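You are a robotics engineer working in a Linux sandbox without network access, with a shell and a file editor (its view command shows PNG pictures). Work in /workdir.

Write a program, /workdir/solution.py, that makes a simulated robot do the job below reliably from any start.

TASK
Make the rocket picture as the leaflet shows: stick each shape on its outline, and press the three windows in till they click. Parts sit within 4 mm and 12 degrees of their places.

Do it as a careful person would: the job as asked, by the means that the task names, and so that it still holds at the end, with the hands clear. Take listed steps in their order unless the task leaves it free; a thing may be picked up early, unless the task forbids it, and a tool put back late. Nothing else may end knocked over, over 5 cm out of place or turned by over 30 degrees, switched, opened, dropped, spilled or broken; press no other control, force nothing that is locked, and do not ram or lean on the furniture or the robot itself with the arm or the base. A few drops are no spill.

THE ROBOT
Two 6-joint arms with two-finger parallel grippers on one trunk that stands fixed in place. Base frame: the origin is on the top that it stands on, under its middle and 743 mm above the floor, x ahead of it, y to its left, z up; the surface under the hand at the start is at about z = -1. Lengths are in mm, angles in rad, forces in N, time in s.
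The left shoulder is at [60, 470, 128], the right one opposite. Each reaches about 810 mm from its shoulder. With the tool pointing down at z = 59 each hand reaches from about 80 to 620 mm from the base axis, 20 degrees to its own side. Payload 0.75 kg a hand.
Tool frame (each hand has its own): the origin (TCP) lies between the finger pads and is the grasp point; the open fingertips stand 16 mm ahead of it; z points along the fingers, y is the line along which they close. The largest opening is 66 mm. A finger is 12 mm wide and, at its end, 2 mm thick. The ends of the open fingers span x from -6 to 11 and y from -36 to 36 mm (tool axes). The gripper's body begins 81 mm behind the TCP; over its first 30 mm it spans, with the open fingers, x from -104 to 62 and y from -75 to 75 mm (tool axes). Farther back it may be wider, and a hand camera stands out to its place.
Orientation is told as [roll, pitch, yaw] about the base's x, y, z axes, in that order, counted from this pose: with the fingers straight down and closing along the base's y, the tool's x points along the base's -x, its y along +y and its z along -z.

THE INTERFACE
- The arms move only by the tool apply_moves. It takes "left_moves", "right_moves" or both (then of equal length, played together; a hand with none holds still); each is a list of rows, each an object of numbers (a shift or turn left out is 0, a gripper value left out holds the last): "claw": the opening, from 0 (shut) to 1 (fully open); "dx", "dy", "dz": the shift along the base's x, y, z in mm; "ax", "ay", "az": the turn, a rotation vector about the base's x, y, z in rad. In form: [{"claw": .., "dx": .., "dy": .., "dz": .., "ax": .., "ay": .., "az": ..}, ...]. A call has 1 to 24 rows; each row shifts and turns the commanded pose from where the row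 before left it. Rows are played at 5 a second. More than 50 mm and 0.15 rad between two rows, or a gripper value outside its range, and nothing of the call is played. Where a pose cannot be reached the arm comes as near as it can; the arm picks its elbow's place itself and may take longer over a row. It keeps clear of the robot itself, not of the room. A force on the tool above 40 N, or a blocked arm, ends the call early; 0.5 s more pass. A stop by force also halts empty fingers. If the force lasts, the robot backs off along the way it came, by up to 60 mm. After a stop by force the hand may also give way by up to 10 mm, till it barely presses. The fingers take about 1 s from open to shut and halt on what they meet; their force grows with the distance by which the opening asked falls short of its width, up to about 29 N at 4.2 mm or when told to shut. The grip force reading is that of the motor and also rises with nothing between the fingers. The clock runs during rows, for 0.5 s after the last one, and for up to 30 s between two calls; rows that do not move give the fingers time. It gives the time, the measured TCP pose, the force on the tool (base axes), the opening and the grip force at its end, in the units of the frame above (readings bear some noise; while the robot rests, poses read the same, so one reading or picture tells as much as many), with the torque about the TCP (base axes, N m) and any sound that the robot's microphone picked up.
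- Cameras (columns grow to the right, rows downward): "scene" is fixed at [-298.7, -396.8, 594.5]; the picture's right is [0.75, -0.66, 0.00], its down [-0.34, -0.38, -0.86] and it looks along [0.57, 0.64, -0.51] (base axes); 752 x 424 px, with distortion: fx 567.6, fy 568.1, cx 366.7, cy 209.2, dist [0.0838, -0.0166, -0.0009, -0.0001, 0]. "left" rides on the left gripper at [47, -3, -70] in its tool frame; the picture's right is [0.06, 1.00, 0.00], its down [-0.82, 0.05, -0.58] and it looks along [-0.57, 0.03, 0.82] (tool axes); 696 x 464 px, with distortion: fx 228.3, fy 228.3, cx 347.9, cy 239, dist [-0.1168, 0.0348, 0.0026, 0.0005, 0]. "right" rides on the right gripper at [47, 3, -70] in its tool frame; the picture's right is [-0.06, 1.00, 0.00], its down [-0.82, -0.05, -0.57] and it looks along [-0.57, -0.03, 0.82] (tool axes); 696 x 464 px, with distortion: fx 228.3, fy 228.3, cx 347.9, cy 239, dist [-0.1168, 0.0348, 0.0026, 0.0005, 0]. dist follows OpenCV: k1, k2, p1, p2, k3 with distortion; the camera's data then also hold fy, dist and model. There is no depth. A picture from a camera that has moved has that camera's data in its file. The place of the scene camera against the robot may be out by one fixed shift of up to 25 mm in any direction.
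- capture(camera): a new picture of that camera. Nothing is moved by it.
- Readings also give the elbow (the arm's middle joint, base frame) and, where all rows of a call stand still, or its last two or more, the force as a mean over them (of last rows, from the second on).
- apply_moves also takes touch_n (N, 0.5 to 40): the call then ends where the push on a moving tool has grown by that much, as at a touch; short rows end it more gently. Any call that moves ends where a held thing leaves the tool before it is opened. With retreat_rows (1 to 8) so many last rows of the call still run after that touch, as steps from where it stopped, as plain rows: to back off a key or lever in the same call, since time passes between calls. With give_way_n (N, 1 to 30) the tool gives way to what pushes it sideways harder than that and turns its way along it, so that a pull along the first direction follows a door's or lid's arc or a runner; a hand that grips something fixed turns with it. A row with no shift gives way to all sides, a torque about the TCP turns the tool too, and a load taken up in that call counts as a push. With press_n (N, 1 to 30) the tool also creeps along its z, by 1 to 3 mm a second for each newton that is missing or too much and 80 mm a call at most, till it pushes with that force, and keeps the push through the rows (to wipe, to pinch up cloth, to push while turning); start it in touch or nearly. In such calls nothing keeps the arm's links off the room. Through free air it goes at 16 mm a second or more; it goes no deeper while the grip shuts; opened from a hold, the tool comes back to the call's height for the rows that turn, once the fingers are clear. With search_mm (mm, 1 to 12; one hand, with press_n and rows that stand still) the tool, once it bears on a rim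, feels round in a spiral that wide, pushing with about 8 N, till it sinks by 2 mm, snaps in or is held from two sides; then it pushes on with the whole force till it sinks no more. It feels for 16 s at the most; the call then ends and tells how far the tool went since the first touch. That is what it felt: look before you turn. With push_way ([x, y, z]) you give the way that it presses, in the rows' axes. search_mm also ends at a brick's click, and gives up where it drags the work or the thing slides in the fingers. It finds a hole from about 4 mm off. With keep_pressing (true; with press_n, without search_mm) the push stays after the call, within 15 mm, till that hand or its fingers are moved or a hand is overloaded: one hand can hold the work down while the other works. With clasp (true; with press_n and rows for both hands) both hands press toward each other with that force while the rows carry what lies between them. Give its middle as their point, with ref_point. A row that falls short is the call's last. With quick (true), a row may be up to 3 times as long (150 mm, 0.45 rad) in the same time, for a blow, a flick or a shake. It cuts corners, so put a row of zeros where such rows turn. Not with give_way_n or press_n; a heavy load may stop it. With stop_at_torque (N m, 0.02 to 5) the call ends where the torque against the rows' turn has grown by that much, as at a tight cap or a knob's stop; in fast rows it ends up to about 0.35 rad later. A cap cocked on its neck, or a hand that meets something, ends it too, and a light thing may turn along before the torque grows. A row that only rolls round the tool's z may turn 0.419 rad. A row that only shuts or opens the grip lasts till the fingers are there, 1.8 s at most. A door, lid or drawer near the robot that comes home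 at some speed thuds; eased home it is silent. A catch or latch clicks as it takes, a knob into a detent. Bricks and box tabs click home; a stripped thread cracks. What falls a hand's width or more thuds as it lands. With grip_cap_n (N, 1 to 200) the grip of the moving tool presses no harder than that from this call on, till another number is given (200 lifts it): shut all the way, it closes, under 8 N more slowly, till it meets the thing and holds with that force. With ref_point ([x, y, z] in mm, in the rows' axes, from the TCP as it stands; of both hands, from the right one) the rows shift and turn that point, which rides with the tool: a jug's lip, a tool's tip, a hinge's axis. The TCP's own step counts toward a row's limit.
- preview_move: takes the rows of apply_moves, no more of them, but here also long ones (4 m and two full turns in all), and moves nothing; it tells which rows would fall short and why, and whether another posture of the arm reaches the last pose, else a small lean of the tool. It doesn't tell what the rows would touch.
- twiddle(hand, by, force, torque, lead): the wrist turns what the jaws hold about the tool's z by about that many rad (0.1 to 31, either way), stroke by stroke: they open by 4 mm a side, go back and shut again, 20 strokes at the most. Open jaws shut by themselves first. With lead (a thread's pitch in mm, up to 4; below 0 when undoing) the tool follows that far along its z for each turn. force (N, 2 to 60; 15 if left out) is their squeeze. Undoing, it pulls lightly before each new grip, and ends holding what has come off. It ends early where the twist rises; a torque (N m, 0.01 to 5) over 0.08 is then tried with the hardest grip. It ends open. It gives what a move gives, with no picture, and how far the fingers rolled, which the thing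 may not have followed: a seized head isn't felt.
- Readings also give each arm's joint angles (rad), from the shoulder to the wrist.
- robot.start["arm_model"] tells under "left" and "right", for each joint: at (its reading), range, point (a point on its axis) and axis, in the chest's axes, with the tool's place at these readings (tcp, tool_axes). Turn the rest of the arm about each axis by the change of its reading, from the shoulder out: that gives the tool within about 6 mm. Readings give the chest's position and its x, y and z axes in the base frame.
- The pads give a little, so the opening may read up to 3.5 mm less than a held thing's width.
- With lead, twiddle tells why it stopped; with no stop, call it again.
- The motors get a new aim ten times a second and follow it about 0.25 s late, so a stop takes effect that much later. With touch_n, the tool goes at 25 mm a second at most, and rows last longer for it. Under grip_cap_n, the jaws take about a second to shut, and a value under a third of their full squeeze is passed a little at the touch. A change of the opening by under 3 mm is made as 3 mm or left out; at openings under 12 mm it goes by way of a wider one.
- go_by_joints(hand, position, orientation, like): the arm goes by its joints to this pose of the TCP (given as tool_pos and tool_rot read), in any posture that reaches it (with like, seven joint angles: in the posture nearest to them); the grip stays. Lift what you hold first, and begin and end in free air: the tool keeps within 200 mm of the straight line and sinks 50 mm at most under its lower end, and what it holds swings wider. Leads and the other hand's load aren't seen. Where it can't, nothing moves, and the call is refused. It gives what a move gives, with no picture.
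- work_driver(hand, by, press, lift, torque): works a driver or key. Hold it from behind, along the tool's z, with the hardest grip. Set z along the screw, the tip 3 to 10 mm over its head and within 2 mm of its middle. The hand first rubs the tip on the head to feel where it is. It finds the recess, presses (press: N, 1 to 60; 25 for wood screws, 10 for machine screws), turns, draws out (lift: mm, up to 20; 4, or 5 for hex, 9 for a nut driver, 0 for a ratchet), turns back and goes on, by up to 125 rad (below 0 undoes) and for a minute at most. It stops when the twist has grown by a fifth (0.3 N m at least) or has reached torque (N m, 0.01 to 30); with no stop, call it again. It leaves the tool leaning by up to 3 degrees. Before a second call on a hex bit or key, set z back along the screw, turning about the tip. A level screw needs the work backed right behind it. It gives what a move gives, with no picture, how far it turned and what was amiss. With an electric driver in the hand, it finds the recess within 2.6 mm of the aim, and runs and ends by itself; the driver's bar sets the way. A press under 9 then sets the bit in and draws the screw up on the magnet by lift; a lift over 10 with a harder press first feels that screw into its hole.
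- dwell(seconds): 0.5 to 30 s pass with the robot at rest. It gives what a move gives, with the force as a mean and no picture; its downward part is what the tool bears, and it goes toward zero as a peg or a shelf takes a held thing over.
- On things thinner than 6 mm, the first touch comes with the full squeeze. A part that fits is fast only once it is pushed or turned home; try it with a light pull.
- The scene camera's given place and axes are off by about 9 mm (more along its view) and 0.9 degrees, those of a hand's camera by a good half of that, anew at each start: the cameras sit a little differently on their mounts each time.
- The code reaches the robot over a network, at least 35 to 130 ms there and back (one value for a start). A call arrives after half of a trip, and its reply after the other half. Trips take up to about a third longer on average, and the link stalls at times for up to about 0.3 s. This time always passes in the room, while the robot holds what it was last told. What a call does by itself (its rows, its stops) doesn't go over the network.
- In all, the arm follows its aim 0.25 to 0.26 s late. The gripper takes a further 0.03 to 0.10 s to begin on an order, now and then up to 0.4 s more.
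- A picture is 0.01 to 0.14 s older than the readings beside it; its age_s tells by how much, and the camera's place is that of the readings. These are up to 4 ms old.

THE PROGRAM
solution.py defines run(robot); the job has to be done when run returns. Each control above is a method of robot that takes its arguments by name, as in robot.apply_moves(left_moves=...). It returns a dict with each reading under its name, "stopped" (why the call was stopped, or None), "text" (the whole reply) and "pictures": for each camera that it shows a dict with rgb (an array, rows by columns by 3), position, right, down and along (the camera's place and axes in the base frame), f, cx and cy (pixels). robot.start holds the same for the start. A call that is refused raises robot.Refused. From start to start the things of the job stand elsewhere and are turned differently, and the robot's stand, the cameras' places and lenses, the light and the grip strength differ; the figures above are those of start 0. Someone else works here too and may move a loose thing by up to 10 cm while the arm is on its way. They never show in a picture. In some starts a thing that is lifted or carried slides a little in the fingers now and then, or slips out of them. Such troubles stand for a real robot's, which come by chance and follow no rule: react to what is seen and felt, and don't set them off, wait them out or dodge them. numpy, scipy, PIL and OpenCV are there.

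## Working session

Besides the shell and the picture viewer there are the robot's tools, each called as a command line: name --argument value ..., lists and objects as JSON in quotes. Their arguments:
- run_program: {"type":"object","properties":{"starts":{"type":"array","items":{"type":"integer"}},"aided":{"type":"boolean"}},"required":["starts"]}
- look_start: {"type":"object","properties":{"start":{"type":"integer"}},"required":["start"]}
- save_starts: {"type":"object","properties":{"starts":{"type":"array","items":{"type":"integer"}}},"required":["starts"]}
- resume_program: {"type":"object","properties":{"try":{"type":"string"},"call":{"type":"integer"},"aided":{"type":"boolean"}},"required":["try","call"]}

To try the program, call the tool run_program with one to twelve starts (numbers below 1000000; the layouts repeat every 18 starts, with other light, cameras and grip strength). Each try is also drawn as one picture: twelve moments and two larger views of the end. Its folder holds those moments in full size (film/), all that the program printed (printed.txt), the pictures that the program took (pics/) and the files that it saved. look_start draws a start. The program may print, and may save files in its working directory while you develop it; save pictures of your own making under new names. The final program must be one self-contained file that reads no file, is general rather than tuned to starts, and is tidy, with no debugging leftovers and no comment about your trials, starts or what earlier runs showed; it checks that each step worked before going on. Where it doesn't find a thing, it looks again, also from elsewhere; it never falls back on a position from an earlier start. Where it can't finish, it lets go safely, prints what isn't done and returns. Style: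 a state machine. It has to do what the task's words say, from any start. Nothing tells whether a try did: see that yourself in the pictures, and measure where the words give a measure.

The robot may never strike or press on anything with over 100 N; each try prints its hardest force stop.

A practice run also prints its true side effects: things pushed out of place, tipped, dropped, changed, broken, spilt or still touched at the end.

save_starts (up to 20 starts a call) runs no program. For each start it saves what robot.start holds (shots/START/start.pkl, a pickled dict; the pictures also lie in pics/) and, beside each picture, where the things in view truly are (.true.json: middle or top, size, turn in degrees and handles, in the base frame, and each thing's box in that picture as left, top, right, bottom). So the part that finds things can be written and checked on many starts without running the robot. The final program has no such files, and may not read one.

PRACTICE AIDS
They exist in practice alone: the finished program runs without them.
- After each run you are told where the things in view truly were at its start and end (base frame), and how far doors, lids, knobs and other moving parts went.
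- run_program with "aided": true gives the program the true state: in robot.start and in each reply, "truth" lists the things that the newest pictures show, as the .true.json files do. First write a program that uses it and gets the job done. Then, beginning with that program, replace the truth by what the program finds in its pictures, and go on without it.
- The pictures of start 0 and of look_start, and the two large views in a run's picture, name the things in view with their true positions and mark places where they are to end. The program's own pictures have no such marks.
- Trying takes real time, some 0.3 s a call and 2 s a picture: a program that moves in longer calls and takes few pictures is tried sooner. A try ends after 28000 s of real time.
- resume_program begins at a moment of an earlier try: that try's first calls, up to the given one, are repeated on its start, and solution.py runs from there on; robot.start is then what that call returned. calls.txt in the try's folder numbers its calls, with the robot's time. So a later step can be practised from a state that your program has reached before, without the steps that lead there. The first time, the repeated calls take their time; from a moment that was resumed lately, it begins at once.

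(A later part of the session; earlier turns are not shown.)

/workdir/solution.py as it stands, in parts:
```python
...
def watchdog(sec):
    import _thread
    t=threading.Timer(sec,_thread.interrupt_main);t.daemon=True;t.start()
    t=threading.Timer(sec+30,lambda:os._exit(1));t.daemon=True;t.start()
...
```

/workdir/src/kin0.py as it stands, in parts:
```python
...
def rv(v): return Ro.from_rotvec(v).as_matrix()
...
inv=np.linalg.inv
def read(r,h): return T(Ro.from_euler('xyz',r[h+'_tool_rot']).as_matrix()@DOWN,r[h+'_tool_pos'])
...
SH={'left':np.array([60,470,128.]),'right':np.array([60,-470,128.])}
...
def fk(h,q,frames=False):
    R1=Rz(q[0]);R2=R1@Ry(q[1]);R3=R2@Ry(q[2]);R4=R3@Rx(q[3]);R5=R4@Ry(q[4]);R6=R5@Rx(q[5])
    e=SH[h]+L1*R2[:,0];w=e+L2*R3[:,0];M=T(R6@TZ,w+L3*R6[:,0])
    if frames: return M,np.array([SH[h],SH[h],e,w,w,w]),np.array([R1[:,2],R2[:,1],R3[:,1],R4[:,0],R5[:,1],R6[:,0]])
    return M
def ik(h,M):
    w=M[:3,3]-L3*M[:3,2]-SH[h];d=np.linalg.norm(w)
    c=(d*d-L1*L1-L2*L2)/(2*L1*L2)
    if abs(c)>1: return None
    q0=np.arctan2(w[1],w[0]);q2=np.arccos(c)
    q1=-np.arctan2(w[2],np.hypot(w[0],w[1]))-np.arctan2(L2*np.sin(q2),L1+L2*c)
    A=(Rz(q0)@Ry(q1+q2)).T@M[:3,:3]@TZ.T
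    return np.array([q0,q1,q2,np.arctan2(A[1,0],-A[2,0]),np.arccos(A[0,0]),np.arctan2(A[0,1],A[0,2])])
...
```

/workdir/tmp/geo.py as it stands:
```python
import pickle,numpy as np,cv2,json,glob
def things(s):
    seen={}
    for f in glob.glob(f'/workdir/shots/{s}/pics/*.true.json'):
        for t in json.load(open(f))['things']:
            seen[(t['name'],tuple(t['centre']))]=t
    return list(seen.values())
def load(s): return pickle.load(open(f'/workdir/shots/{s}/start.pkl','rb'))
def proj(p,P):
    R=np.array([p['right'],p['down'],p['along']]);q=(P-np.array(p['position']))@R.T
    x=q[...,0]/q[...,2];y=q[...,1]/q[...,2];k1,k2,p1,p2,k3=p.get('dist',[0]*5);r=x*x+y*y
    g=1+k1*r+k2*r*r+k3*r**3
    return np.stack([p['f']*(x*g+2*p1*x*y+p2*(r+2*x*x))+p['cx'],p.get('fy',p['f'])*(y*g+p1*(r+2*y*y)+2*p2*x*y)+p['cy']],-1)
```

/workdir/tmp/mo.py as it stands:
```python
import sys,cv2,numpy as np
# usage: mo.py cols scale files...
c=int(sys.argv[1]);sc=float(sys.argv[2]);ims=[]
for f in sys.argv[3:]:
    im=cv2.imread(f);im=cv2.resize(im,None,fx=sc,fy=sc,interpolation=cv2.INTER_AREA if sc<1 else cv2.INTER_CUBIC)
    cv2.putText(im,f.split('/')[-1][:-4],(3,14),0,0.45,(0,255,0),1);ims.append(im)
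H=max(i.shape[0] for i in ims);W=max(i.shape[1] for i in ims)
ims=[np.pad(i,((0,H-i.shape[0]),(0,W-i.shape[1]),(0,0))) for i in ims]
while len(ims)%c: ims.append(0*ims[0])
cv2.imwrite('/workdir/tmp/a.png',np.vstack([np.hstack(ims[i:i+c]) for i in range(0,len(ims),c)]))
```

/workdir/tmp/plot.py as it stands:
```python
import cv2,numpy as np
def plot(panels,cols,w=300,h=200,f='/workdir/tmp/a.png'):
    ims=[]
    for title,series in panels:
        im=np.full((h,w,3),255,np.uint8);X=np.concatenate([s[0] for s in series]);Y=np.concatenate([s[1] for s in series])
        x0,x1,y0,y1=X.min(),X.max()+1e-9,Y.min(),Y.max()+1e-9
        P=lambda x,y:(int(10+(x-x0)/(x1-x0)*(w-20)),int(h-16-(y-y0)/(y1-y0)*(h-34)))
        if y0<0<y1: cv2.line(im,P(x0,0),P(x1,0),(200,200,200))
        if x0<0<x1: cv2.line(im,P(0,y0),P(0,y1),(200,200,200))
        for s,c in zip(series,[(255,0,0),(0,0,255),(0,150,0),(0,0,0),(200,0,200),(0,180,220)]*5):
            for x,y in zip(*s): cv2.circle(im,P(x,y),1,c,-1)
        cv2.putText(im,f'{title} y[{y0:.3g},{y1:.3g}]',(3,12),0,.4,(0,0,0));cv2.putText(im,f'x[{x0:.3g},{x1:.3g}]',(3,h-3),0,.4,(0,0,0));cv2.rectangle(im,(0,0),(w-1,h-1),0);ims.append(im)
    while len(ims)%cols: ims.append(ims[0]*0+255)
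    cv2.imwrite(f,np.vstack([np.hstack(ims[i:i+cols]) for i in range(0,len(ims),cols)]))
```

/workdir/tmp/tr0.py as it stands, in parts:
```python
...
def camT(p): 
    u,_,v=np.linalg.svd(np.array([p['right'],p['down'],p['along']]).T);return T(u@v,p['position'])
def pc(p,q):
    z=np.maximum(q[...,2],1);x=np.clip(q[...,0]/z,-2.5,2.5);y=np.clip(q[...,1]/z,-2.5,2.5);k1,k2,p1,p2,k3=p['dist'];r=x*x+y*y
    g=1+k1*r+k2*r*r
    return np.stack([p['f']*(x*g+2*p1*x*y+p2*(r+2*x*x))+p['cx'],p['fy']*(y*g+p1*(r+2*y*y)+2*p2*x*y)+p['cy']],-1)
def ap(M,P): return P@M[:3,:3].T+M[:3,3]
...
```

run_program --starts '[11,1,13]'

```text
start 11: the program ran to its end; ended at 295 s after 132 calls; force stops 0; side effects: none; picture: runs/006_start11/film.png
truly, at the start (base frame, mm): picture board middle [329.0, 39.0, 1.0], turned -91.0 degrees; rocket body middle [344.0, 272.0, 4.0], turned -178.0 degrees; nose cone middle [368.0, -196.0, 4.0], turned -169.0 degrees; flame shape middle [237.0, 306.0, 4.0], turned -54.0 degrees; flame shape middle [447.0, 267.0, 4.0], turned -22.0 degrees; flame shape middle [115.0, -97.0, 2.0], turned -12.0 degrees; flame shape middle [141.0, 28.0, 2.0], turned -36.0 degrees; star shape middle [417.0, -110.0, 4.0], turned 118.0 degrees; star shape middle [25.0, 116.0, 2.0], turned 147.0 degrees; star shape middle [135.0, -172.0, 2.0], turned -124.0 degrees; star shape middle [276.0, 208.0, 4.0], turned -73.0 degrees; window disc middle [117.0, -31.0, 4.0], turned 131.0 degrees; window disc middle [122.0, 107.0, 4.0], turned 106.0 degrees; window disc middle [270.0, -104.0, 5.0], turned -119.0 degrees; leaflet middle [597.0, -2.0, 130.0], turned -91.0 degrees; letter tile middle [311.0, -364.0, 24.0], turned -91.0 degrees
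truly, at the end (base frame, mm): picture board middle [329.0, 39.0, 1.0], turned -91.0 degrees; rocket body middle [344.0, 272.0, 4.0], turned -178.0 degrees; nose cone middle [368.0, -196.0, 4.0], turned -169.0 degrees; flame shape middle [237.0, 306.0, 4.0], turned -54.0 degrees; flame shape middle [447.0, 267.0, 4.0], turned -22.0 degrees; flame shape middle [115.0, -97.0, 2.0], turned -12.0 degrees; flame shape middle [141.0, 28.0, 2.0], turned -36.0 degrees; star shape middle [417.0, -110.0, 4.0], turned 118.0 degrees; star shape middle [25.0, 116.0, 2.0], turned 147.0 degrees; star shape middle [135.0, -172.0, 2.0], turned -124.0 degrees; star shape middle [276.0, 208.0, 4.0], turned -73.0 degrees; window disc middle [117.0, -31.0, 4.0], turned 131.0 degrees; window disc middle [122.0, 107.0, 4.0], turned 106.0 degrees; window disc middle [270.0, -104.0, 5.0], turned -119.0 degrees; letter tile middle [311.0, -364.0, 24.0], turned -91.0 degrees; letter tile middle [226.0, -362.0, 24.0], turned -91.0 degrees
1.0000000000000004 [300.8, 331.2, 166.2] [0.009, 0.014, 0.0] time: 4.9
0.799999999999983 [299.5, -330.1, 168.9] [-0.003, 0.005, 0.002] time: 150.6

start 1: the program ran to its end; ended at 295 s after 132 calls; force stops 0; side effects: none; picture: runs/006_start1/film.png
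truly, at the start (base frame, mm): picture board middle [356.0, 1.0, -3.0], turned -96.0 degrees; rocket body middle [248.0, 293.0, 0.0], turned -125.0 degrees; nose cone middle [428.0, -254.0, 0.0], turned 138.0 degrees; flame shape middle [473.0, 174.0, 0.0], turned -13.0 degrees; flame shape middle [62.0, 94.0, -2.0], turned 102.0 degrees; flame shape middle [299.0, -323.0, -1.0], turned 14.0 degrees; flame shape middle [324.0, -162.0, 0.0], turned 160.0 degrees; star shape middle [289.0, -240.0, 0.0], turned -92.0 degrees; star shape middle [146.0, 37.0, -2.0], turned -26.0 degrees; star shape middle [379.0, -166.0, 0.0], turned -139.0 degrees; star shape middle [350.0, 145.0, 0.0], turned 84.0 degrees; window disc middle [234.0, -158.0, 1.0], turned -167.0 degrees; window disc middle [155.0, -30.0, 0.0], turned -83.0 degrees; window disc middle [435.0, -168.0, 1.0], turned -27.0 degrees; leaflet middle [624.0, -44.0, 126.0], turned -94.0 degrees; letter tile middle [301.0, -398.0, 20.0], turned -96.0 degrees
truly, at the end (base frame, mm): picture board middle [356.0, -1.0, -3.0], turned -96.0 degrees; rocket body middle [248.0, 293.0, 0.0], turned -125.0 degrees; nose cone middle [428.0, -254.0, 0.0], turned 138.0 degrees; flame shape middle [473.0, 174.0, 0.0], turned -13.0 degrees; flame shape middle [62.0, 94.0, -2.0], turned 102.0 degrees; flame shape middle [299.0, -323.0, -1.0], turned 14.0 degrees; flame shape middle [324.0, -162.0, 0.0], turned 160.0 degrees; star shape middle [289.0, -240.0, 0.0], turned -92.0 degrees; star shape middle [146.0, 37.0, -2.0], turned -26.0 degrees; star shape middle [379.0, -166.0, 0.0], turned -139.0 degrees; star shape middle [350.0, 145.0, 0.0], turned 84.0 degrees; window disc middle [234.0, -158.0, 1.0], turned -167.0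 degrees; window disc middle [155.0, -30.0, 0.0], turned -83.0 degrees; window disc middle [435.0, -168.0, 1.0], turned -27.0 degrees; letter tile middle [301.0, -398.0, 20.0], turned -96.0 degrees; letter tile middle [217.0, -389.0, 20.0], turned -96.0 degrees
0.8999999999999999 [299.8, 331.0, 168.8] [0.002, 0.005, 0.002] time: 4.8
0.700000000000017 [299.2, -329.6, 168.2] [-0.001, 0.011, 0.005] time: 150.3

start 13: the program ran to its end; ended at 294 s after 132 calls; force stops 0; side effects: none; picture: runs/006_start13/film.png
truly, at the start (base frame, mm): picture board middle [349.0, 56.0, 3.0], turned -89.0 degrees; rocket body middle [348.0, 249.0, 6.0], turned 26.0 degrees; nose cone middle [172.0, -147.0, 4.0], turned -81.0 degrees; flame shape middle [140.0, 186.0, 4.0], turned 44.0 degrees; flame shape middle [461.0, 268.0, 6.0], turned 145.0 degrees; flame shape middle [305.0, -307.0, 4.0], turned -11.0 degrees; flame shape middle [97.0, -31.0, 4.0], turned 82.0 degrees; star shape middle [411.0, -149.0, 6.0], turned 105.0 degrees; star shape middle [327.0, 371.0, 4.0], turned 146.0 degrees; star shape middle [263.0, -147.0, 6.0], turned 132.0 degrees; star shape middle [436.0, 348.0, 6.0], turned -91.0 degrees; window disc middle [175.0, 77.0, 6.0], turned 109.0 degrees; window disc middle [356.0, -154.0, 7.0], turned -155.0 degrees; window disc middle [431.0, -300.0, 6.0], turned -104.0 degrees; letter tile middle [337.0, -367.0, 26.0], turned -90.0 degrees; letter tile middle [422.0, -398.0, 26.0], turned -90.0 degrees
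truly, at the end (base frame, mm): picture board middle [350.0, 59.0, 3.0], turned -89.0 degrees; rocket body middle [292.0, 277.0, 6.0], turned 25.0 degrees; nose cone middle [172.0, -147.0, 4.0], turned -81.0 degrees; flame shape middle [140.0, 186.0, 4.0], turned 44.0 degrees; flame shape middle [461.0, 268.0, 6.0], turned 145.0 degrees; flame shape middle [305.0, -307.0, 4.0], turned -11.0 degrees; flame shape middle [97.0, -31.0, 4.0], turned 82.0 degrees; star shape middle [411.0, -149.0, 6.0], turned 105.0 degrees; star shape middle [327.0, 371.0, 4.0], turned 146.0 degrees; star shape middle [263.0, -147.0, 6.0], turned 132.0 degrees; star shape middle [436.0, 348.0, 6.0], turned -91.0 degrees; window disc middle [175.0, 77.0, 6.0], turned 109.0 degrees; window disc middle [356.0, -154.0, 7.0], turned -155.0 degrees; window disc middle [431.0, -300.0, 6.0], turned -104.0 degrees; letter tile middle [337.0, -367.0, 26.0], turned -90.0 degrees; letter tile middle [252.0, -368.0, 26.0], turned -90.0 degrees
0.7999999999999998 [299.2, 328.5, 167.6] [0.003, 0.009, -0.006] time: 4.3
0.8000000000000114 [298.5, -328.6, 167.5] [-0.002, 0.009, 0.005] time: 149.9
```

```bash
cd /workdir; cat > tmp/b5.py <<'E'
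from tr0 import *
from plot import plot
pan=[];allS=[]
for h in SH:
  for s in (11,1,13):
    L=[l for l in pickle.load(open(f'runs/006_start{s}/log.pkl','rb')) if l.get('h')==h and type(l['tag'])==tuple]
    qc=np.array([ik(h,l['cmd']) for l in L]);q=np.array([ik(h,read(l['r'],h)) for l in L]);e=((qc-q)*1e3).reshape(7,2,2,2,6)
    tau=[]
    for l,qq in zip(L,q):
        M,pt,ax=fk(h,qq,True);tau.append(np.cross(ax,(M[:3,3]-pt)/1e3)@l['r'][h+'_wrist_force']+ax@l['r'][h+'_ft_torque'])
    tau=np.array(tau).reshape(e.shape)
    d=(e[...,0,:]-e[...,1,:])/2;m=e.mean(3);dt=(tau[...,0,:]-tau[...,1,:])/2
    print(s,h,'fric fast',d[:,0].mean((0,1)),'slow',d[:,1].mean((0,1)),'K',-dt.mean((0,1,2))/d.mean((0,1,2))*1e3)
    print('    scatter fast',(e[:,0,0]-e[:,0,1]).std((0,1))/1.41,'slow',(e[:,1,0]-e[:,1,1]).std((0,1))/1.41)
    print('    d1',d[...,1].mean((1,2)).round(),'d2',d[...,2].mean((1,2)).round(),'b1',m[...,1].mean((1,2)).round(),'b2',m[...,2].mean((1,2)).round(),'b',m.mean((0,1,2)).round(1))
E
timeout 100 python3 tmp/b5.py
```

```text
11 left fric fast [ 5.89 12.55  6.3   1.51  2.16  6.1 ] slow [ 5.88 12.02  4.36  1.64  2.16  5.17] K [ 23.46  54.39  75.42  75.25 -15.16   7.82]
    scatter fast [3.45 2.9  3.74 2.04 2.4  4.35] slow [1.51 2.23 2.42 1.18 3.82 2.93]
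    d1 [ 7.  9. 12. 15. 17. 14. 13.] d2 [7. 6. 6. 5. 1. 6. 6.] b1 [ -5. -10. -16. -25. -26. -25. -20.] b2 [-9. -8. -9. -3. -5. -7. -7.] b [  1.6 -18.2  -6.9  -0.3  -1.6   1.8]
1 left fric fast [ 3.38 12.23  7.81  1.73  1.68  5.33] slow [ 4.5  12.82  3.69  1.36  3.46  5.3 ] K [15.69 56.2  84.52 61.26  3.47  8.27]
    scatter fast [3.7  4.8  5.47 2.59 3.62 5.07] slow [1.2  2.49 3.69 2.25 3.75 3.07]
    d1 [ 6. 10. 13. 16. 17. 13. 12.] d2 [8. 6. 5. 5. 2. 7. 8.] b1 [ -4. -12. -15. -25. -27. -24. -17.] b2 [ -8. -10.  -8.  -6.  -5.  -7. -13.] b [  2.  -17.7  -8.3   0.5  -1.4   1.6]
13 left fric fast [ 5.2  10.63  7.64  2.09  1.48  5.94] slow [ 4.62 11.49  3.82  2.32  3.24  3.15] K [ 19.98  56.48  66.76  47.38 -10.38  10.05]
    scatter fast [2.29 2.91 5.44 2.49 5.11 3.34] slow [2.33 2.23 3.2  2.91 3.67 2.69]
    d1 [ 7.  9. 11. 13. 14. 13. 11.] d2 [8. 7. 7. 6. 1. 6. 6.] b1 [ -7. -11. -15. -24. -21. -22. -20.] b2 [ -9. -10.  -8.  -7. -17. -11.  -9.] b [  1.1 -17.1 -10.3   0.5  -0.    0.7]
11 right fric fast [ 5.62 11.05  6.6   1.64  2.15  5.13] slow [ 5.72 12.49  3.4   0.91  2.51  2.2 ] K [ 24.74  52.76  73.51  96.16 -20.2    9.58]
    scatter fast [1.72 4.04 5.   1.45 3.89 2.23] slow [1.36 2.71 2.77 1.61 2.71 2.05]
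    d1 [ 7.  8. 12. 13. 14. 13. 14.] d2 [6. 6. 5. 6. 3. 6. 3.] b1 [ -8. -12. -17. -24. -29. -24. -19.] b2 [-8. -9. -9. -5. -4. -6. -9.] b [ -1.7 -18.8  -7.1   0.8  -1.6  -2.4]
1 right fric fast [ 4.67 11.06  8.15  1.93  2.26  5.95] slow [ 4.99 11.48  4.99  0.21  2.79  4.38] K [17.38 62.96 75.77 79.37  5.46  9.24]
    scatter fast [4.11 5.71 9.99 1.96 6.07 4.87] slow [2.22 2.44 4.06 2.08 3.24 3.25]
    d1 [ 5.  9. 12. 13. 14. 14. 13.] d2 [9. 4. 8. 6. 6. 8. 5.] b1 [ -7. -12. -18. -20. -28. -22. -20.] b2 [ -8.  -6.  -7.  -9.  -6. -12.  -8.] b [ -0.8 -18.2  -8.1   1.3  -0.5  -2. ]
13 right fric fast [ 6.   12.64  6.43  2.14  2.69  4.58] slow [ 5.26 11.8   4.12  1.55  2.38  2.02] K [16.84 51.63 78.04 45.38  2.06 11.27]
    scatter fast [3.4  2.78 5.45 3.08 4.35 4.07] slow [1.3  1.94 2.84 1.97 2.65 2.69]
    d1 [ 8.  9. 12. 13. 15. 15. 13.] d2 [6. 7. 6. 7. 3. 3. 5.] b1 [ -4. -10. -17. -23. -24. -20. -20.] b2 [-10. -11.  -6.  -6. -11. -18.  -7.] b [ -1.  -16.8  -9.8   0.1   0.2  -1.8]
```

```bash
cd /workdir; cat > tmp/a.py <<'E'
from tr0 import *
ims=[]
for s,h,k in((14,'left',0),(14,'right',0),(7,'right',0),(14,'left',3)):
    L=[l for l in pickle.load(open(f'tmp/claw{s}.pkl','rb')) if l['h']==h];print([l['r'][h+'_opening'] for l in L])
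    im=(255*(L[k]['pic']['rgb'][130:,:,::-1]/255.)**.55).astype(np.uint8);ims.append(im)
cv2.imwrite('tmp/a.png',np.vstack([np.hstack(ims[:2]),np.hstack(ims[2:])]))
E
python3 tmp/a.py
```

```text
[66.0, 53.0, 40.0, 26.0, 13.0, 0.0, 66.0]
[66.0, 53.0, 40.0, 26.0, 13.0, 0.0, 65.6]
[66.0, 53.1, 39.9, 26.1, 12.9, 0.0, 65.7]
[66.0, 53.0, 40.0, 26.0, 13.0, 0.0, 66.0]
```

View /workdir/tmp/a.png

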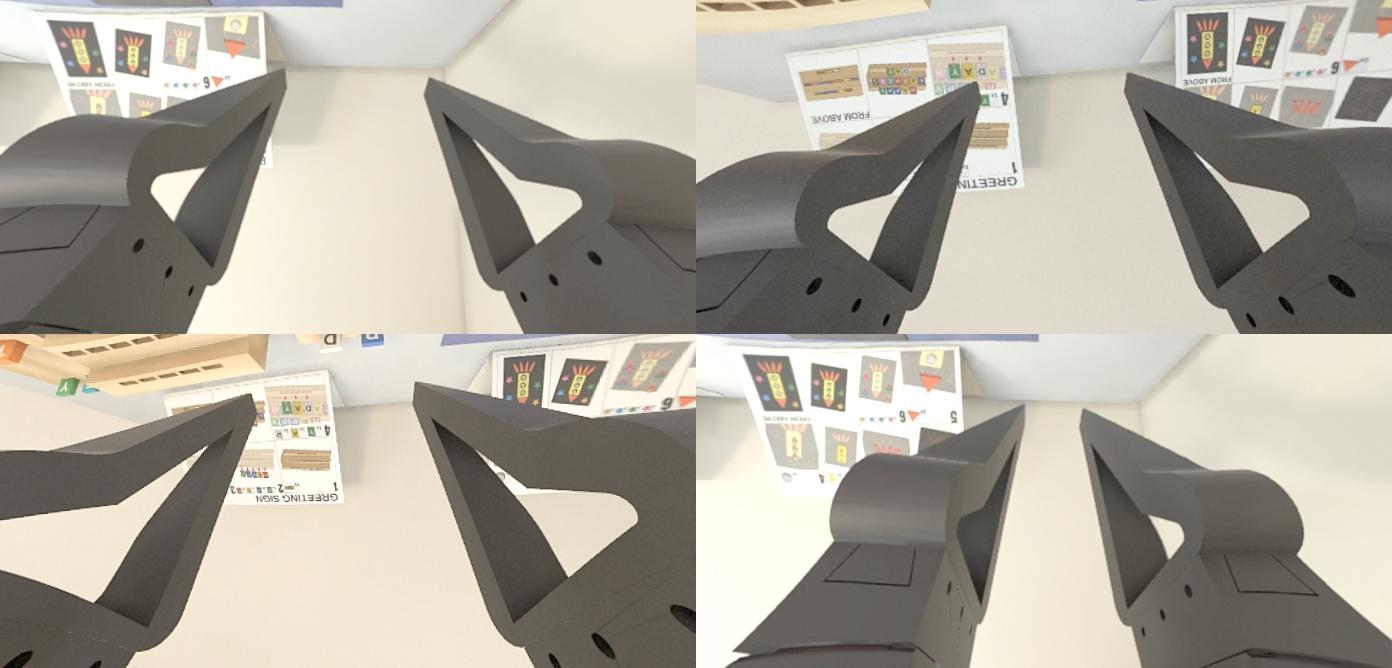

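```bash
cd /workdir; cat > tmp/f1.py <<'E'
from tr0 import *
from scipy.optimize import least_squares
xs={(7,'left'):[0.07,0.57,-4.4,-0.04,-0.08,1.43],(7,'right'):[-6.85,7.05,-2.2,0.26,0.15,0.17],(14,'left'):[7.1,-0.24,-7.8,-0.17,-0.02,3.68],(14,'right'):[6,-0.74,-5.1,0.55,0.18,0.9]}
H=[]
for (s,h),x in xs.items():
    L=[l for l in pickle.load(open(f'tmp/claw{s}.pkl','rb')) if l['h']==h]
    X0=inv(read(L[0]['r'],h))@camT(L[0]['pic']);X=X0.copy();X[:3,3]+=x[:3];X[:3,:3]=rv(np.radians([x[3],x[4],0]))@X[:3,:3];H.append((X,L[:5]))
def pts(g,w,sg):
    P=g.reshape(-1,3).copy();P[:,1]=(P[:,1]+w/2)*sg;return P
# A far tip, B near tip, C near base, A2, D outer far
man={0:[[(286,199),(286,216),(222,405)],[(429,207),(425,224),(481,405)]],1:[[(277,212),(283,228),(229,422)],[(431,203),(428,220),(503,424)]],2:[[(252,190),(256,209),(183,420)],[(416,178),(414,199),(490,420)]]}
g0=least_squares(lambda g:np.concatenate([(pc(H[k][1][0]['pic'],ap(inv(H[k][0]),pts(g,66,sg)))-m[i]).ravel() for k,m in man.items() for i,sg in enumerate((-1,1))]+[g[1::3]*3]),[-4,0,16,5,0,16,15,0,-50.]);print(g0.x,g0.fun.std())
g=np.r_[g0.x,g0.x[:3]+[0,1,0],-10,20,-22]
def Xk(k,d): X=H[k][0].copy();X[:3,3]+=d[:3];X[:3,:3]=rv(np.radians(d[3:]))@X[:3,:3];return X
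segs=[(0,1,.25,.8,5),(1,2,.04,.9,25),(3,4,.06,.85,20)]
def sam(g,w,sg):
    P=pts(g,w,sg);return np.vstack([P[a]+np.linspace(t0,t1,n)[:,None]*(P[b]-P[a]) for a,b,t0,t1,n in segs]),np.vstack([[(P[b]-P[a])*(1 if a<3 else -1)*sg]*n for a,b,t0,t1,n in segs])
v=np.r_[g,np.zeros(24)]
for r in (22,14,8,5,3,3):
    obs=[]
    for k,(X,L) in enumerate(H):
        for l in L:
            p=l['pic'];w=l['r'][l['h']+'_opening'];G=cv2.GaussianBlur(p['rgb'].max(2).astype(np.float32),(0,0),.6);M=inv(Xk(k,v[15+6*k:21+6*k]))
            for sg in(-1,1):
                P,D=sam(v[:15],w,sg);u=pc(p,ap(M,P));t=pc(p,ap(M,P+D*1e-3))-u;t/=np.linalg.norm(t,axis=1)[:,None];n=t[:,::-1]*[-1,1]
                s=np.arange(-r,r+.1,.25);q=(u[:,None]+s[None,:,None]*n[:,None]).astype(np.float32);pr=cv2.remap(G,q[...,0],q[...,1],cv2.INTER_CUBIC)
                d=np.gradient(pr,axis=1)*(np.maximum.accumulate(np.c_[np.zeros((len(pr),8)),pr[:,:-8]],1)<80);i=d.argmax(1);ok=d.max(1)>8
                obs.append((k,p,w,sg,ok,u+n*s[i][:,None],n))
    def f(v):
        o=[((pc(p,ap(inv(Xk(k,v[15+6*k:21+6*k])),sam(v[:15],w,sg)[0]))-u)*n).sum(1)[ok] for k,p,w,sg,ok,u,n in obs]
        d=v[15:].reshape(4,6)
        return np.concatenate(o+[(d*[1,1,.1,5,5,1]).ravel(),[(v[2]-16)*.3,(v[5]-16)*.3,(v[2]+v[5]-32)*20,(v[8]+50)*.5,(v[14]+22)*.5,(v[11]-16)*.5,(v[9]-v[0])*.3]])
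    R=least_squares(f,v,loss='soft_l1',f_scale=.5,max_nfev=25);v=R.x;print(r,len(R.fun),np.median(abs(R.fun)),v[:15])
print(v[15:].reshape(4,6))
pickle.dump([(Xk(k,v[15+6*k:21+6*k]),H[k][1]) for k in range(4)],open('tmp/fing.pkl','wb'))
E
time timeout 500 python3 tmp/f1.py
```

```text
[ -2.51   4.73  32.3  -11.76   4.21  30.07 -33.81   8.39 -52.71] 17.514381560821157
22 1218 0.22910088852502603 [ -3.42  -0.57  15.52  -1.82  -0.05  16.48 -26.98   7.15 -50.8  -24.32  38.43  30.04   1.65   6.78 -21.45]
14 1033 0.21649763270957534 [-13.23  -9.01   9.32   2.44  -1.12  22.68 -24.43   6.45 -50.12 -13.77  25.29  15.95  -3.16  12.56 -21.92]
8 996 0.28343159494600556 [ -3.98  -5.37  13.93   4.84  -1.59  18.07 -20.16   5.19 -50.22  -3.98  12.85  16.01  -9.02  19.37 -21.97]
5 867 0.30913798969838524 [  2.42 -19.9   17.88  -5.25   1.41  14.12 -28.71   7.58 -49.8    2.42  12.25  15.99  -1.92  32.24 -22.  ]
3 988 0.2125982979656289 [-32.44  46.54  17.79  -2.51   0.3   14.21 -25.63   6.89 -48.98 -32.44  12.25  16.    -1.92  32.24 -22.  ]
3 993 0.19867975601482019 [ -36.89   53.91   15.88   -1.79    0.05   16.12  -25.98    6.88  -50.01  -36.85  275.57   16.12    1.32 -160.56  -22.07]
[[ 0.15 -1.06  0.92 -0.11  0.    0.15]
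 [ 0.06 -0.58  0.15 -0.19  0.03  0.05]
 [-0.41 -3.25  0.3  -0.03 -0.01  0.06]
 [ 0.11 -0.31  1.87  0.16 -0.02  0.7 ]]
real	0m18.023s
user	0m28.007s
sys	0m0.102s
```

```bash
cd /workdir; sed -i 's/^man={0:/man={2:/; s/\]\],1:\[\[(277/]],3:[[(277/; s/\]\],2:\[\[(252/]],1:[[(252/; s/+\[0,1,0\],-10,20,-22\]/+[0,1,0],12,10,-15]/; s/(v\[14\]+22)/(v[14]+15)/' tmp/f1.py; time timeout 500 python3 tmp/f1.py
```

```text
[  8.3    0.17  15.19  -0.2    0.12  14.61 -19.26   2.82 -55.81] 4.1791691998110325
22 1585 0.2563130408766014 [  8.56   0.14  16.61  -0.72  -0.17  15.39 -27.06   7.09 -57.42   7.86   2.85  18.01  13.69  13.77  -8.94]
14 1789 0.20298953878831938 [  8.29   0.04  16.03  -1.42  -0.06  15.97 -25.74   6.86 -50.03   8.1    2.24  16.14  14.77  14.92 -14.82]
8 1802 0.2260660903401306 [  8.12  -0.    15.87  -1.48  -0.02  16.13 -25.53   6.75 -49.98   8.1    2.46  15.98  14.79  15.06 -15.01]
5 1798 0.23035633600993088 [  8.19  -0.02  15.84  -1.51  -0.01  16.16 -25.49   6.72 -50.03   8.2    2.21  16.02  14.64  15.38 -14.99]
3 1815 0.2292866295967688 [  8.1    0.02  15.92  -1.46  -0.03  16.08 -25.35   6.68 -49.92   8.18   2.27  15.89  14.51  15.73 -15.13]
3 1786 0.22829976388126336 [  8.13   0.01  15.92  -1.52  -0.01  16.08 -25.4    6.69 -50.05   8.12   2.4   16.05  14.68  15.16 -14.93]
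[[ 0.03 -1.35 -0.81 -0.19  0.01 -0.03]
 [ 0.23 -0.04  0.65 -0.07  0.01  0.44]
 [-0.42 -3.63 -0.33 -0.05  0.01 -0.21]
 [ 0.09 -0.22  0.4   0.17 -0.03  0.76]]
real	0m9.957s
user	0m14.729s
sys	0m0.084s
```

```bash
cd /workdir
cat > src/1_geometry.py <<'E'
"""Builds the rocket picture: flames, body, windows, nose and stars, in the leaflet's order.

Lengths are in mm, angles in rad and forces in N. Poses are 4 x 4 matrices. The frame of a part has its
origin on the part's underside; the board's frame has its origin in the middle of the printed face.
"""
from dataclasses import dataclass, field

import cv2
import numpy as np
from scipy.optimize import least_squares
from scipy.spatial.transform import Rotation

inv = np.linalg.inv
norm = np.linalg.norm


# ---------------------------------------------------------------------------------------------- geometry

def shift(x=0.0, y=0.0, z=0.0):
    pose = np.eye(4)
    pose[:3, 3] = x, y, z
    return pose


def turn(x=0.0, y=0.0, z=0.0):
    """The pose that turns by this rotation vector."""
    pose = np.eye(4)
    pose[:3, :3] = cv2.Rodrigues(np.array([x, y, z], float))[0]
    return pose


def pose_of(vector):
    return shift(*vector[:3]) @ turn(*vector[3:])


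def vector_of(pose):
    return np.r_[pose[:3, 3], Rotation.from_matrix(pose[:3, :3]).as_rotvec()]


def step_between(start, end):
    """Shift and rotation vector, in base axes, that lead from one pose to another."""
    return np.r_[end[:3, 3] - start[:3, 3], Rotation.from_matrix(end[:3, :3] @ start[:3, :3].T).as_rotvec()]


def stepped(pose, step):
    moved = turn(*step[3:]) @ pose
    moved[:3, 3] = pose[:3, 3] + step[:3]
    return moved


def carry(pose, points):
    return points @ pose[:3, :3].T + pose[:3, 3]


def heading(pose):
    return np.arctan2(pose[1, 0] - pose[0, 1], pose[0, 0] + pose[1, 1])


def levelled(pose):
    return shift(*pose[:3, 3]) @ turn(z=heading(pose))


def slant(pose):
    return np.arccos(np.clip(pose[2, 2], -1, 1))


def wrapped(angle, period=2 * np.pi):
    return (angle + period / 2) % period - period / 2


def lifted(points, z=0.0):
    return np.column_stack([points, np.full(len(points), float(z))])


def apart(first, second):
    """Level distance between two poses."""
    return norm(first[:2, 3] - second[:2, 3])


def polygon_distance(polygon, points):
    """Distance of each point from the polygon, below zero inside it."""
    edge = np.roll(polygon, -1, 0) - polygon
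    rel = points[:, None, :2] - polygon
    along = np.clip((rel * edge).sum(2) / (edge * edge).sum(1), 0, 1)
    distance = norm(rel - along[..., None] * edge, axis=2).min(1)
    spans = (rel[..., 1] < 0) != (rel[..., 1] < edge[:, 1])
    beside = (edge[:, 0] * rel[..., 1] - edge[:, 1] * rel[..., 0]) * edge[:, 1] > 0
    return np.where((spans & beside).sum(1) % 2, -distance, distance)


def along_polygon(polygon, spacing, margin=0.0):
    """Points along the polygon's sides, that far from its corners, and the sides' directions there."""
    points, directions = [], []
    for start, end in zip(polygon, np.roll(polygon, -1, 0)):
        length = norm(end - start)
        used = max(length - 2 * margin, 0)
        count = max(1, round(used / spacing))
        for k in range(count):
            points.append((start + end) / 2 + (end - start) / length * used * ((k + 0.5) / count - 0.5))
            directions.append((end - start) / length)
    return np.array(points), np.array(directions)


def ring(radii, count):
    angles = np.pi / 2 + 2 * np.pi * np.arange(count) / count
    return np.resize(radii, count)[:, None] * np.column_stack([np.cos(angles), np.sin(angles)])


def rectangle(width, length):
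    return np.array([[-1, -1], [1, -1], [1, 1], [-1, 1]]) * [width / 2, length / 2]


E
cat > src/4_arm.py <<'E'
# -------------------------------------------------------------------------------------------------- arms

DOWN = np.diag([-1.0, 1.0, -1.0, 1.0])
FULL_OPENING = 66.0
TOOL_IN_WRIST = np.array([[0.0, 0, 1], [0, 1, 0], [-1, 0, 0]])
ROW_KEYS = ("dx", "dy", "dz", "ax", "ay", "az")
ROWS_PER_CALL = 24


class Blocked(Exception):
    """A move ended early."""


class Arm:
    """One arm: its kinematics, its calibration, and moves that allow for sag and friction."""

    def __init__(self, robot, side):
        self.robot, self.side = robot, side
        self.sign = 1 if side == "left" else -1
        model = robot.start["arm_model"][side]
        points = np.array(model["point"])
        self.shoulder = points[1] + [0, 0, robot.start["chest position"][2]]
        self.upper, self.fore = norm(points[3] - points[1]), norm(points[5] - points[3])
        self.hand = norm(model["tcp"] - points[5])
        self.reply = robot.start
        self.aim = self.reading()
        self.drawn_mount = inv(self.reading()) @ camera_pose(robot.start["pictures"][side])
        self.mount = self.drawn_mount
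        self.zero = np.zeros(6)
        self.home = shift(330, 430 * self.sign, 170) @ DOWN

    def chain(self, joints):
        """The tool's pose, a point on each joint's axis, and the axes."""
        frame, point, points, axes = np.eye(3), self.shoulder, [], []
        for angle, axis, length in zip(joints, (2, 1, 1, 0, 1, 0), (0, self.upper, self.fore, 0, 0, self.hand)):
            points.append(point)
            axes.append(frame[:, axis])
            frame = frame @ cv2.Rodrigues(np.eye(3)[axis] * angle)[0]
            point = point + length * frame[:, 0]
        pose = shift(*point)
        pose[:3, :3] = frame @ TOOL_IN_WRIST
        return pose, np.array(points), np.array(axes)

    def forward(self, joints):
        return self.chain(joints)[0]

    def jacobian(self, joints):
        pose, points, axes = self.chain(joints)
        return np.vstack([np.cross(axes, pose[:3, 3] - points).T, axes.T])

    def inverse(self, pose):
        """Joint angles with the elbow up; for a pose out of reach the arm is stretched toward it."""
        wrist = pose[:3, 3] - self.hand * pose[:3, 2] - self.shoulder
        cosine = np.clip((wrist @ wrist - self.upper ** 2 - self.fore ** 2) / (2 * self.upper * self.fore), -1, 1)
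        waist, elbow = np.arctan2(wrist[1], wrist[0]), np.arccos(cosine)
        shoulder = (-np.arctan2(wrist[2], norm(wrist[:2]))
                    - np.arctan2(self.fore * np.sin(elbow), self.upper + self.fore * cosine))
        rest = (turn(z=waist) @ turn(y=shoulder + elbow))[:3, :3].T @ pose[:3, :3] @ TOOL_IN_WRIST.T
        return np.array([waist, shoulder, elbow, np.arctan2(rest[1, 0], -rest[2, 0]),
                         np.arccos(np.clip(rest[0, 0], -1, 1)), np.arctan2(rest[0, 1], rest[0, 2])])

    def read(self, name):
        return np.array(self.reply[f"{self.side}_{name}"])

    def reading(self):
        pose = shift(*self.read("tool_pos"))
        pose[:3, :3] = Rotation.from_euler("xyz", self.read("tool_rot")).as_matrix()
        return pose @ DOWN

    def joints(self):
        return self.inverse(self.reading()) + self.zero

    def pose(self):
        return self.forward(self.joints())

    def lag(self, joints, way):
        """How far the motors' aim has to lead joints that move this way (-1 to 1 each)."""
        reach = self.upper * np.cos(joints[1]) + self.fore * np.cos(joints[1] + joints[2]) - 200
        sag = np.array([0, -5.5 - 0.058 * reach, -8.5, 0, -1, 0])
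        friction = np.array([5.3, 6.5 + 0.025 * reach, 5.5, 1.5, 2.5, 4])
        return (sag + friction * way) / 1000

    def rows(self, aims):
        return [dict(zip(ROW_KEYS, map(float, step_between(start, end))))
                for start, end in zip([self.aim] + aims, aims)]

    def play(self, aims, opening=None, **options):
        """Sends the commanded poses, one a row."""
        for first in range(0, len(aims), ROWS_PER_CALL):
            batch = aims[first:first + ROWS_PER_CALL]
            rows = self.rows(batch)
            if opening is not None:
                rows[0]["claw"] = float(np.clip(opening / FULL_OPENING, 0, 1))
            self.reply = self.robot.apply_moves(**{f"{self.side}_moves": rows}, **options)
            self.aim = batch[-1]
            if self.reply["stopped"]:
                self.aim = self.reading()
                raise Blocked(self.reply["stopped"])

    def follow(self, goals, speed=35.0, opening=None):
        """Goes through the joint angles at up to that many mm a row, and eases into the last."""
        aims, start = [], self.joints()
        for goal in goals:
            change = goal - start
            rates = [self.jacobian(start + change * share) @ change for share in (0, 0.5, 1)]
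            count = int(max(max(norm(rate[:3]) / speed, norm(rate[3:]) / 0.12) for rate in rates)) + 1
            shares = list(np.arange(1, count + 1) / count)
            if goal is goals[-1]:
                shares[-1:] = 1 - 0.4 / count, 1 - 0.12 / count, 1, 1
            for share in shares:
                joints = start + change * share
                aims.append(self.forward(joints - self.zero + self.lag(joints, np.tanh(change / 0.003))))
            start = goal
        aims.append(self.forward(start - self.zero + self.lag(start, 0)))
        self.play(self.in_small_steps(aims), opening)

    def in_small_steps(self, aims):
        steps = []
        for start, end in zip([self.aim] + aims, aims):
            step = step_between(start, end)
            count = int(max(norm(step[:3]) / 48, norm(step[3:]) / 0.145)) + 1
            steps += [stepped(start, step * (k + 1) / count) for k in range(count)]
        return steps

    def anchor(self):
        """Commands the pose that is read, so that the commanded pose is known. Needs free air."""
        pose = self.reading()
        self.reply = self.robot.go_by_joints(hand=self.side, position=self.read("tool_pos").tolist(),
                                             orientation=self.read("tool_rot").tolist())
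        self.aim = pose


E
cat > src/3_vision.py <<'E'
def camera_pose(data):
    left, _, right = np.linalg.svd(np.array([data["right"], data["down"], data["along"]]).T)
    pose = shift(*data["position"])
    pose[:3, :3] = left @ right
    return pose


E
cat > src/dev.py <<'E'


# ---- dev wrapper
import pickle as _pk, threading as _th, os as _os, time as _tm, traceback as _tb
np.set_printoptions(precision=2, suppress=True, linewidth=200)
class _Rec:
    def __init__(s, robot):
        s._r = robot; s.start = robot.start; s.Refused = robot.Refused; s.n = 0
        s.log = [dict(n=0, call='start', kw={}, r=s._strip(robot.start))]
    def _strip(s, r):
        r = dict(r); r.pop('text', None)
        r['pictures'] = {c: {k: v for k, v in p.items() if k != 'rgb'} for c, p in r.get('pictures', {}).items()}
        return r
    def __getattr__(s, name):
        def f(**kw):
            r = getattr(s._r, name)(**kw); s.n += 1
            s.log.append(dict(n=s.n, call=name, kw=kw, r=s._strip(r)))
            for c, p in r.get('pictures', {}).items():
                p['n'] = s.n; s.log[-1]['png'] = cv2.imencode('.png', p['rgb'])[1]
            return r
        return f
_run = run
_f = None
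def dbg(*a):
    print(f'[{REC.n}]', *a, file=_f, flush=True)
def run(robot):
    global REC, _f
    import _thread
    for sec, fn in ((LIMIT, _thread.interrupt_main), (LIMIT + 60, lambda: _os._exit(1))):
        t = _th.Timer(sec, fn); t.daemon = True; t.start()
    REC = _Rec(robot); _f = open('dbg.txt', 'w'); t0 = _tm.time()
    try: _run(REC)
    except BaseException: print(_tb.format_exc()[-900:])
    finally:
        dbg('real', round(_tm.time() - t0), 'cpu', round(_tm.process_time())); _pk.dump(REC.log, open('log.pkl', 'wb'))
LIMIT = globals().get('LIMIT', 1500)
E
cat > build.sh <<'E'
#!/bin/bash
cd /workdir
if [ "$1" = final ]; then cat src/[1-9]*.py > solution.py; else cat src/[1-9]*.py "$@" src/dev.py > solution.py; fi
cat src/[1-9]*.py > tmp/lib.py
python3 -m py_compile solution.py
E
chmod +x build.sh; cat > tmp/e4.py <<'E'
LIMIT=200
def run(robot):
    arms=[Arm(robot,s) for s in ('left','right')]
    B=[t for t in robot.start['truth'] if t['name']=='picture board'][0];c=np.array(B['centre'])
    for a in arms: a.anchor()
    arms[1].follow([arms[1].inverse(arms[1].home)])
    for a in arms:
        s=a.sign
        P=[shift(380,330*s,240)@turn(y=-.15),shift(270,230*s,240),shift(150,170*s,220)@turn(y=.3)]
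        out=c-a.shoulder;out[2]=0;d=norm(out);out/=d;ang=np.arctan2(out[1],out[0])
        for r,z,yaw in((440,190,0),(500,130,ang),(360,130,ang+1.2*s)):
            p=a.shoulder+out*min(r,d);p[2]=z;lean=min(np.arctan2(d-min(r,d),z)*.7,.5)
            P.append(shift(*p)@turn(*(np.cross(out,[0,0,1])*lean))@turn(z=yaw))
        for p in P:
            q=a.inverse(p@DOWN);a.follow([q]);robot.capture(camera=a.side);dbg(q,step_between(p@DOWN,a.pose())*[1,1,1,57,57,57])
        a.follow([a.inverse(a.home)]);robot.capture(camera=a.side)
E
./build.sh tmp/e4.py
```

```text
(no output)
```

run_program --starts '[18]' --aided true

```text
start 18: the program ran to its end; ended at 45 s after 31 calls; force stops 0; side effects: none; picture: runs/007_start18/film.png
truly, at the start (base frame, mm): picture board middle [360.0, 184.0, -2.0], turned -94.0 degrees; rocket body middle [367.0, 362.0, 1.0], turned -60.0 degrees; nose cone middle [455.0, -9.0, 1.0], turned -115.0 degrees; flame shape middle [189.0, 193.0, -1.0], turned 14.0 degrees; flame shape middle [266.0, 408.0, 1.0], turned -37.0 degrees; flame shape middle [193.0, -18.0, 1.0], turned 127.0 degrees; flame shape middle [90.0, 27.0, -1.0], turned -136.0 degrees; star shape middle [335.0, -48.0, 1.0], turned 81.0 degrees; star shape middle [458.0, 561.0, -1.0], turned -80.0 degrees; star shape middle [82.0, 127.0, -1.0], turned 25.0 degrees; star shape middle [486.0, 411.0, 1.0], turned 127.0 degrees; window disc middle [394.0, -105.0, 2.0], turned 16.0 degrees; window disc middle [339.0, -164.0, 1.0], turned 89.0 degrees; window disc middle [315.0, 45.0, 2.0], turned 25.0 degrees; letter tile middle [322.0, -217.0, 21.0], turned -94.0 degrees; letter tile middle [237.0, -211.0, 21.0], turned -94.0 degrees
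truly, at the end (base frame, mm): picture board middle [360.0, 184.0, -2.0], turned -94.0 degrees; rocket body middle [367.0, 362.0, 1.0], turned -60.0 degrees; nose cone middle [455.0, -9.0, 1.0], turned -115.0 degrees; flame shape middle [189.0, 193.0, -1.0], turned 14.0 degrees; flame shape middle [266.0, 408.0, 1.0], turned -37.0 degrees; flame shape middle [193.0, -18.0, 1.0], turned 127.0 degrees; flame shape middle [90.0, 27.0, -1.0], turned -136.0 degrees; star shape middle [335.0, -48.0, 1.0], turned 81.0 degrees; star shape middle [458.0, 561.0, -1.0], turned -80.0 degrees; star shape middle [82.0, 127.0, -1.0], turned 25.0 degrees; star shape middle [486.0, 411.0, 1.0], turned 127.0 degrees; window disc middle [394.0, -105.0, 2.0], turned 16.0 degrees; window disc middle [339.0, -164.0, 1.0], turned 89.0 degrees; window disc middle [315.0, 45.0, 2.0], turned 25.0 degrees; letter tile middle [313.0, -341.0, 21.0], turned -94.0 degrees; letter stand middle [303.0, -554.0, 33.0], turned -94.0 degrees
```

```bash
cd /workdir; cat runs/007_start18/dbg.txt; python3 tmp/mo.py 4 0.5 $(ls runs/007_start18/pics/*.png | tail -14)
```

```text
[5] [-0.45 -1.5   1.48  0.07  1.45 -0.45] [ 0.2  -0.1   0.1  -0.11 -0.11  0.15]
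[7] [-0.85 -1.51  1.49  0.    1.59 -0.85] [ 0.9  -0.    1.8  -0.4  -0.28 -0.  ]
[9] [-1.11 -1.45  1.52 -0.27  1.64 -1.11] [ 0.8   0.8   0.1  -0.22 -0.17 -0.05]
[11] [-0.76 -1.18  1.26  0.    1.5  -0.76] [-0.6   0.5  -0.6  -0.11  0.17  0.11]
[13] [-0.76 -1.15  1.41  0.    1.31  0.  ] [ 1.3  -0.3   1.4  -0.16 -0.17  0.03]
[15] [-0.76 -1.48  1.86  0.    0.92 -1.2 ] [ 0.63 -0.99  1.6  -0.23 -0.2  -0.29]
[19] [ 0.45 -1.5   1.48 -0.07  1.45  0.45] [-0.5   0.2  -1.4   0.    0.28  0.  ]
[21] [ 0.85 -1.51  1.49  0.    1.59  0.85] [-0.6  -0.5  -0.3   0.11  0.11  0.11]
[23] [ 1.11 -1.45  1.52  0.27  1.64  1.11] [ 0.7  -0.5  -0.2  -0.11 -0.17  0.03]
[25] [ 1.14 -1.4   1.62 -0.    0.86  1.14] [ 0.75 -0.83 -1.1  -0.33 -0.08 -0.16]
[27] [ 1.14 -1.16  1.51  0.    0.72 -0.  ] [-1.67 -1.57 -1.9  -0.15  0.35 -0.13]
[29] [ 1.14 -1.59  2.04 -0.    0.63  1.2 ] [ 1.9  -0.62 -0.5  -0.02 -0.19 -0.27]
[31] real 36 cpu 1
```

View /workdir/tmp/a.png

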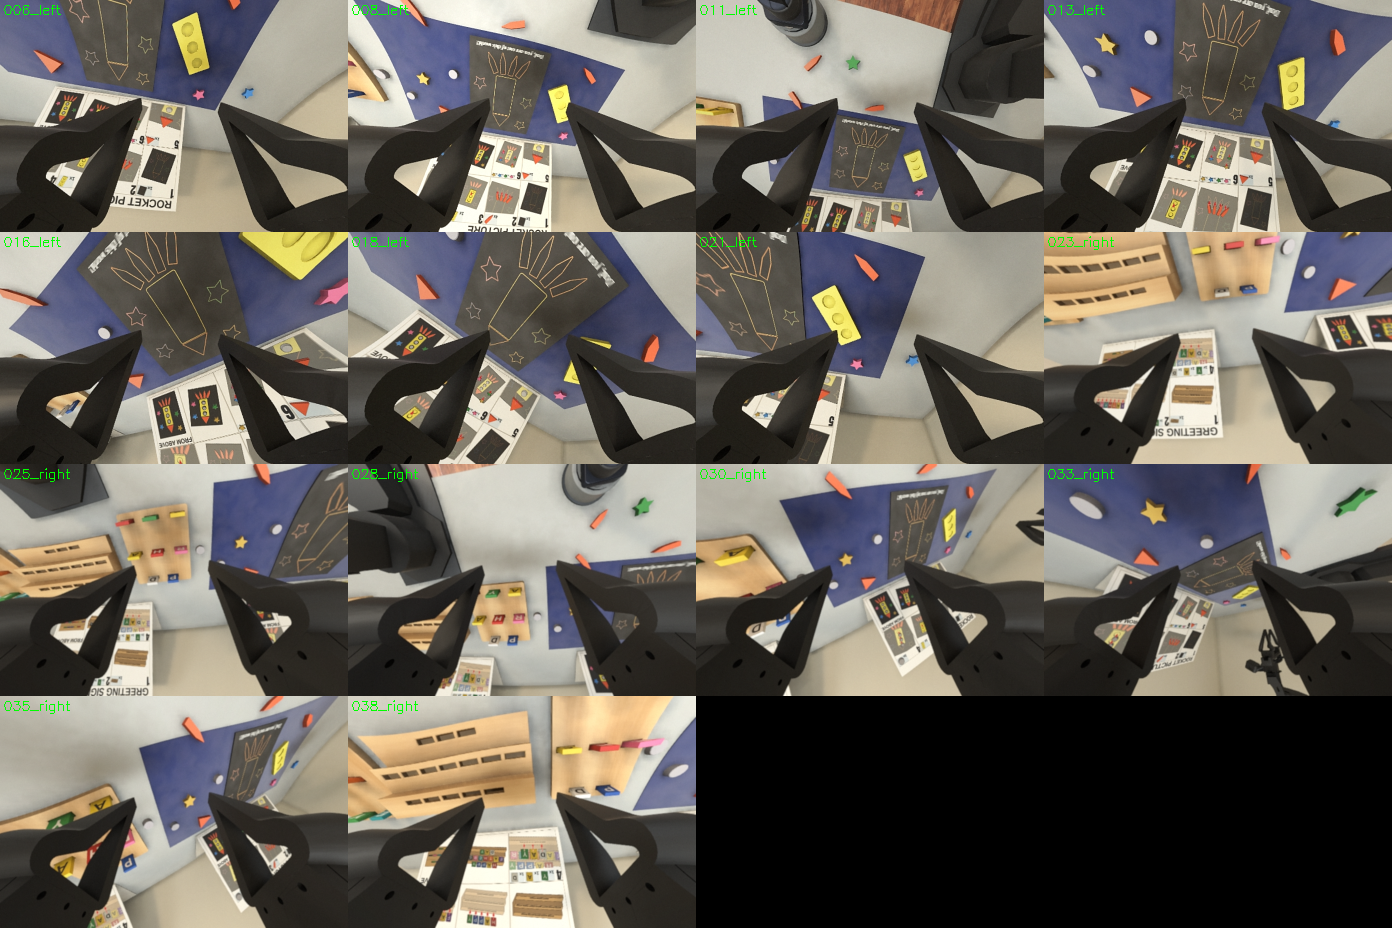

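```bash
cd /workdir; python3 - <<'E'
s=open('tmp/e4.py').read()
a=s.index("        for r,z,yaw in");b=s.index("        for p in P:")
s=s[:a]+"""        for r,z,yaw in((470,400,0),(530,330,ang),(390,350,ang+1.3*s)):
            r=min(r,d+60);p=a.shoulder+out*r;p[2]=z;lean=min(np.arctan2(d-r,z)*.8,.5)
            P.append(shift(*p)@turn(*(np.cross(out,[0,0,1])*lean))@turn(z=yaw)@shift(z=-a.hand))
"""+s[b:]
open('tmp/e4.py','w').write(s)
E
./build.sh tmp/e4.py
```

```text
(no output)
```

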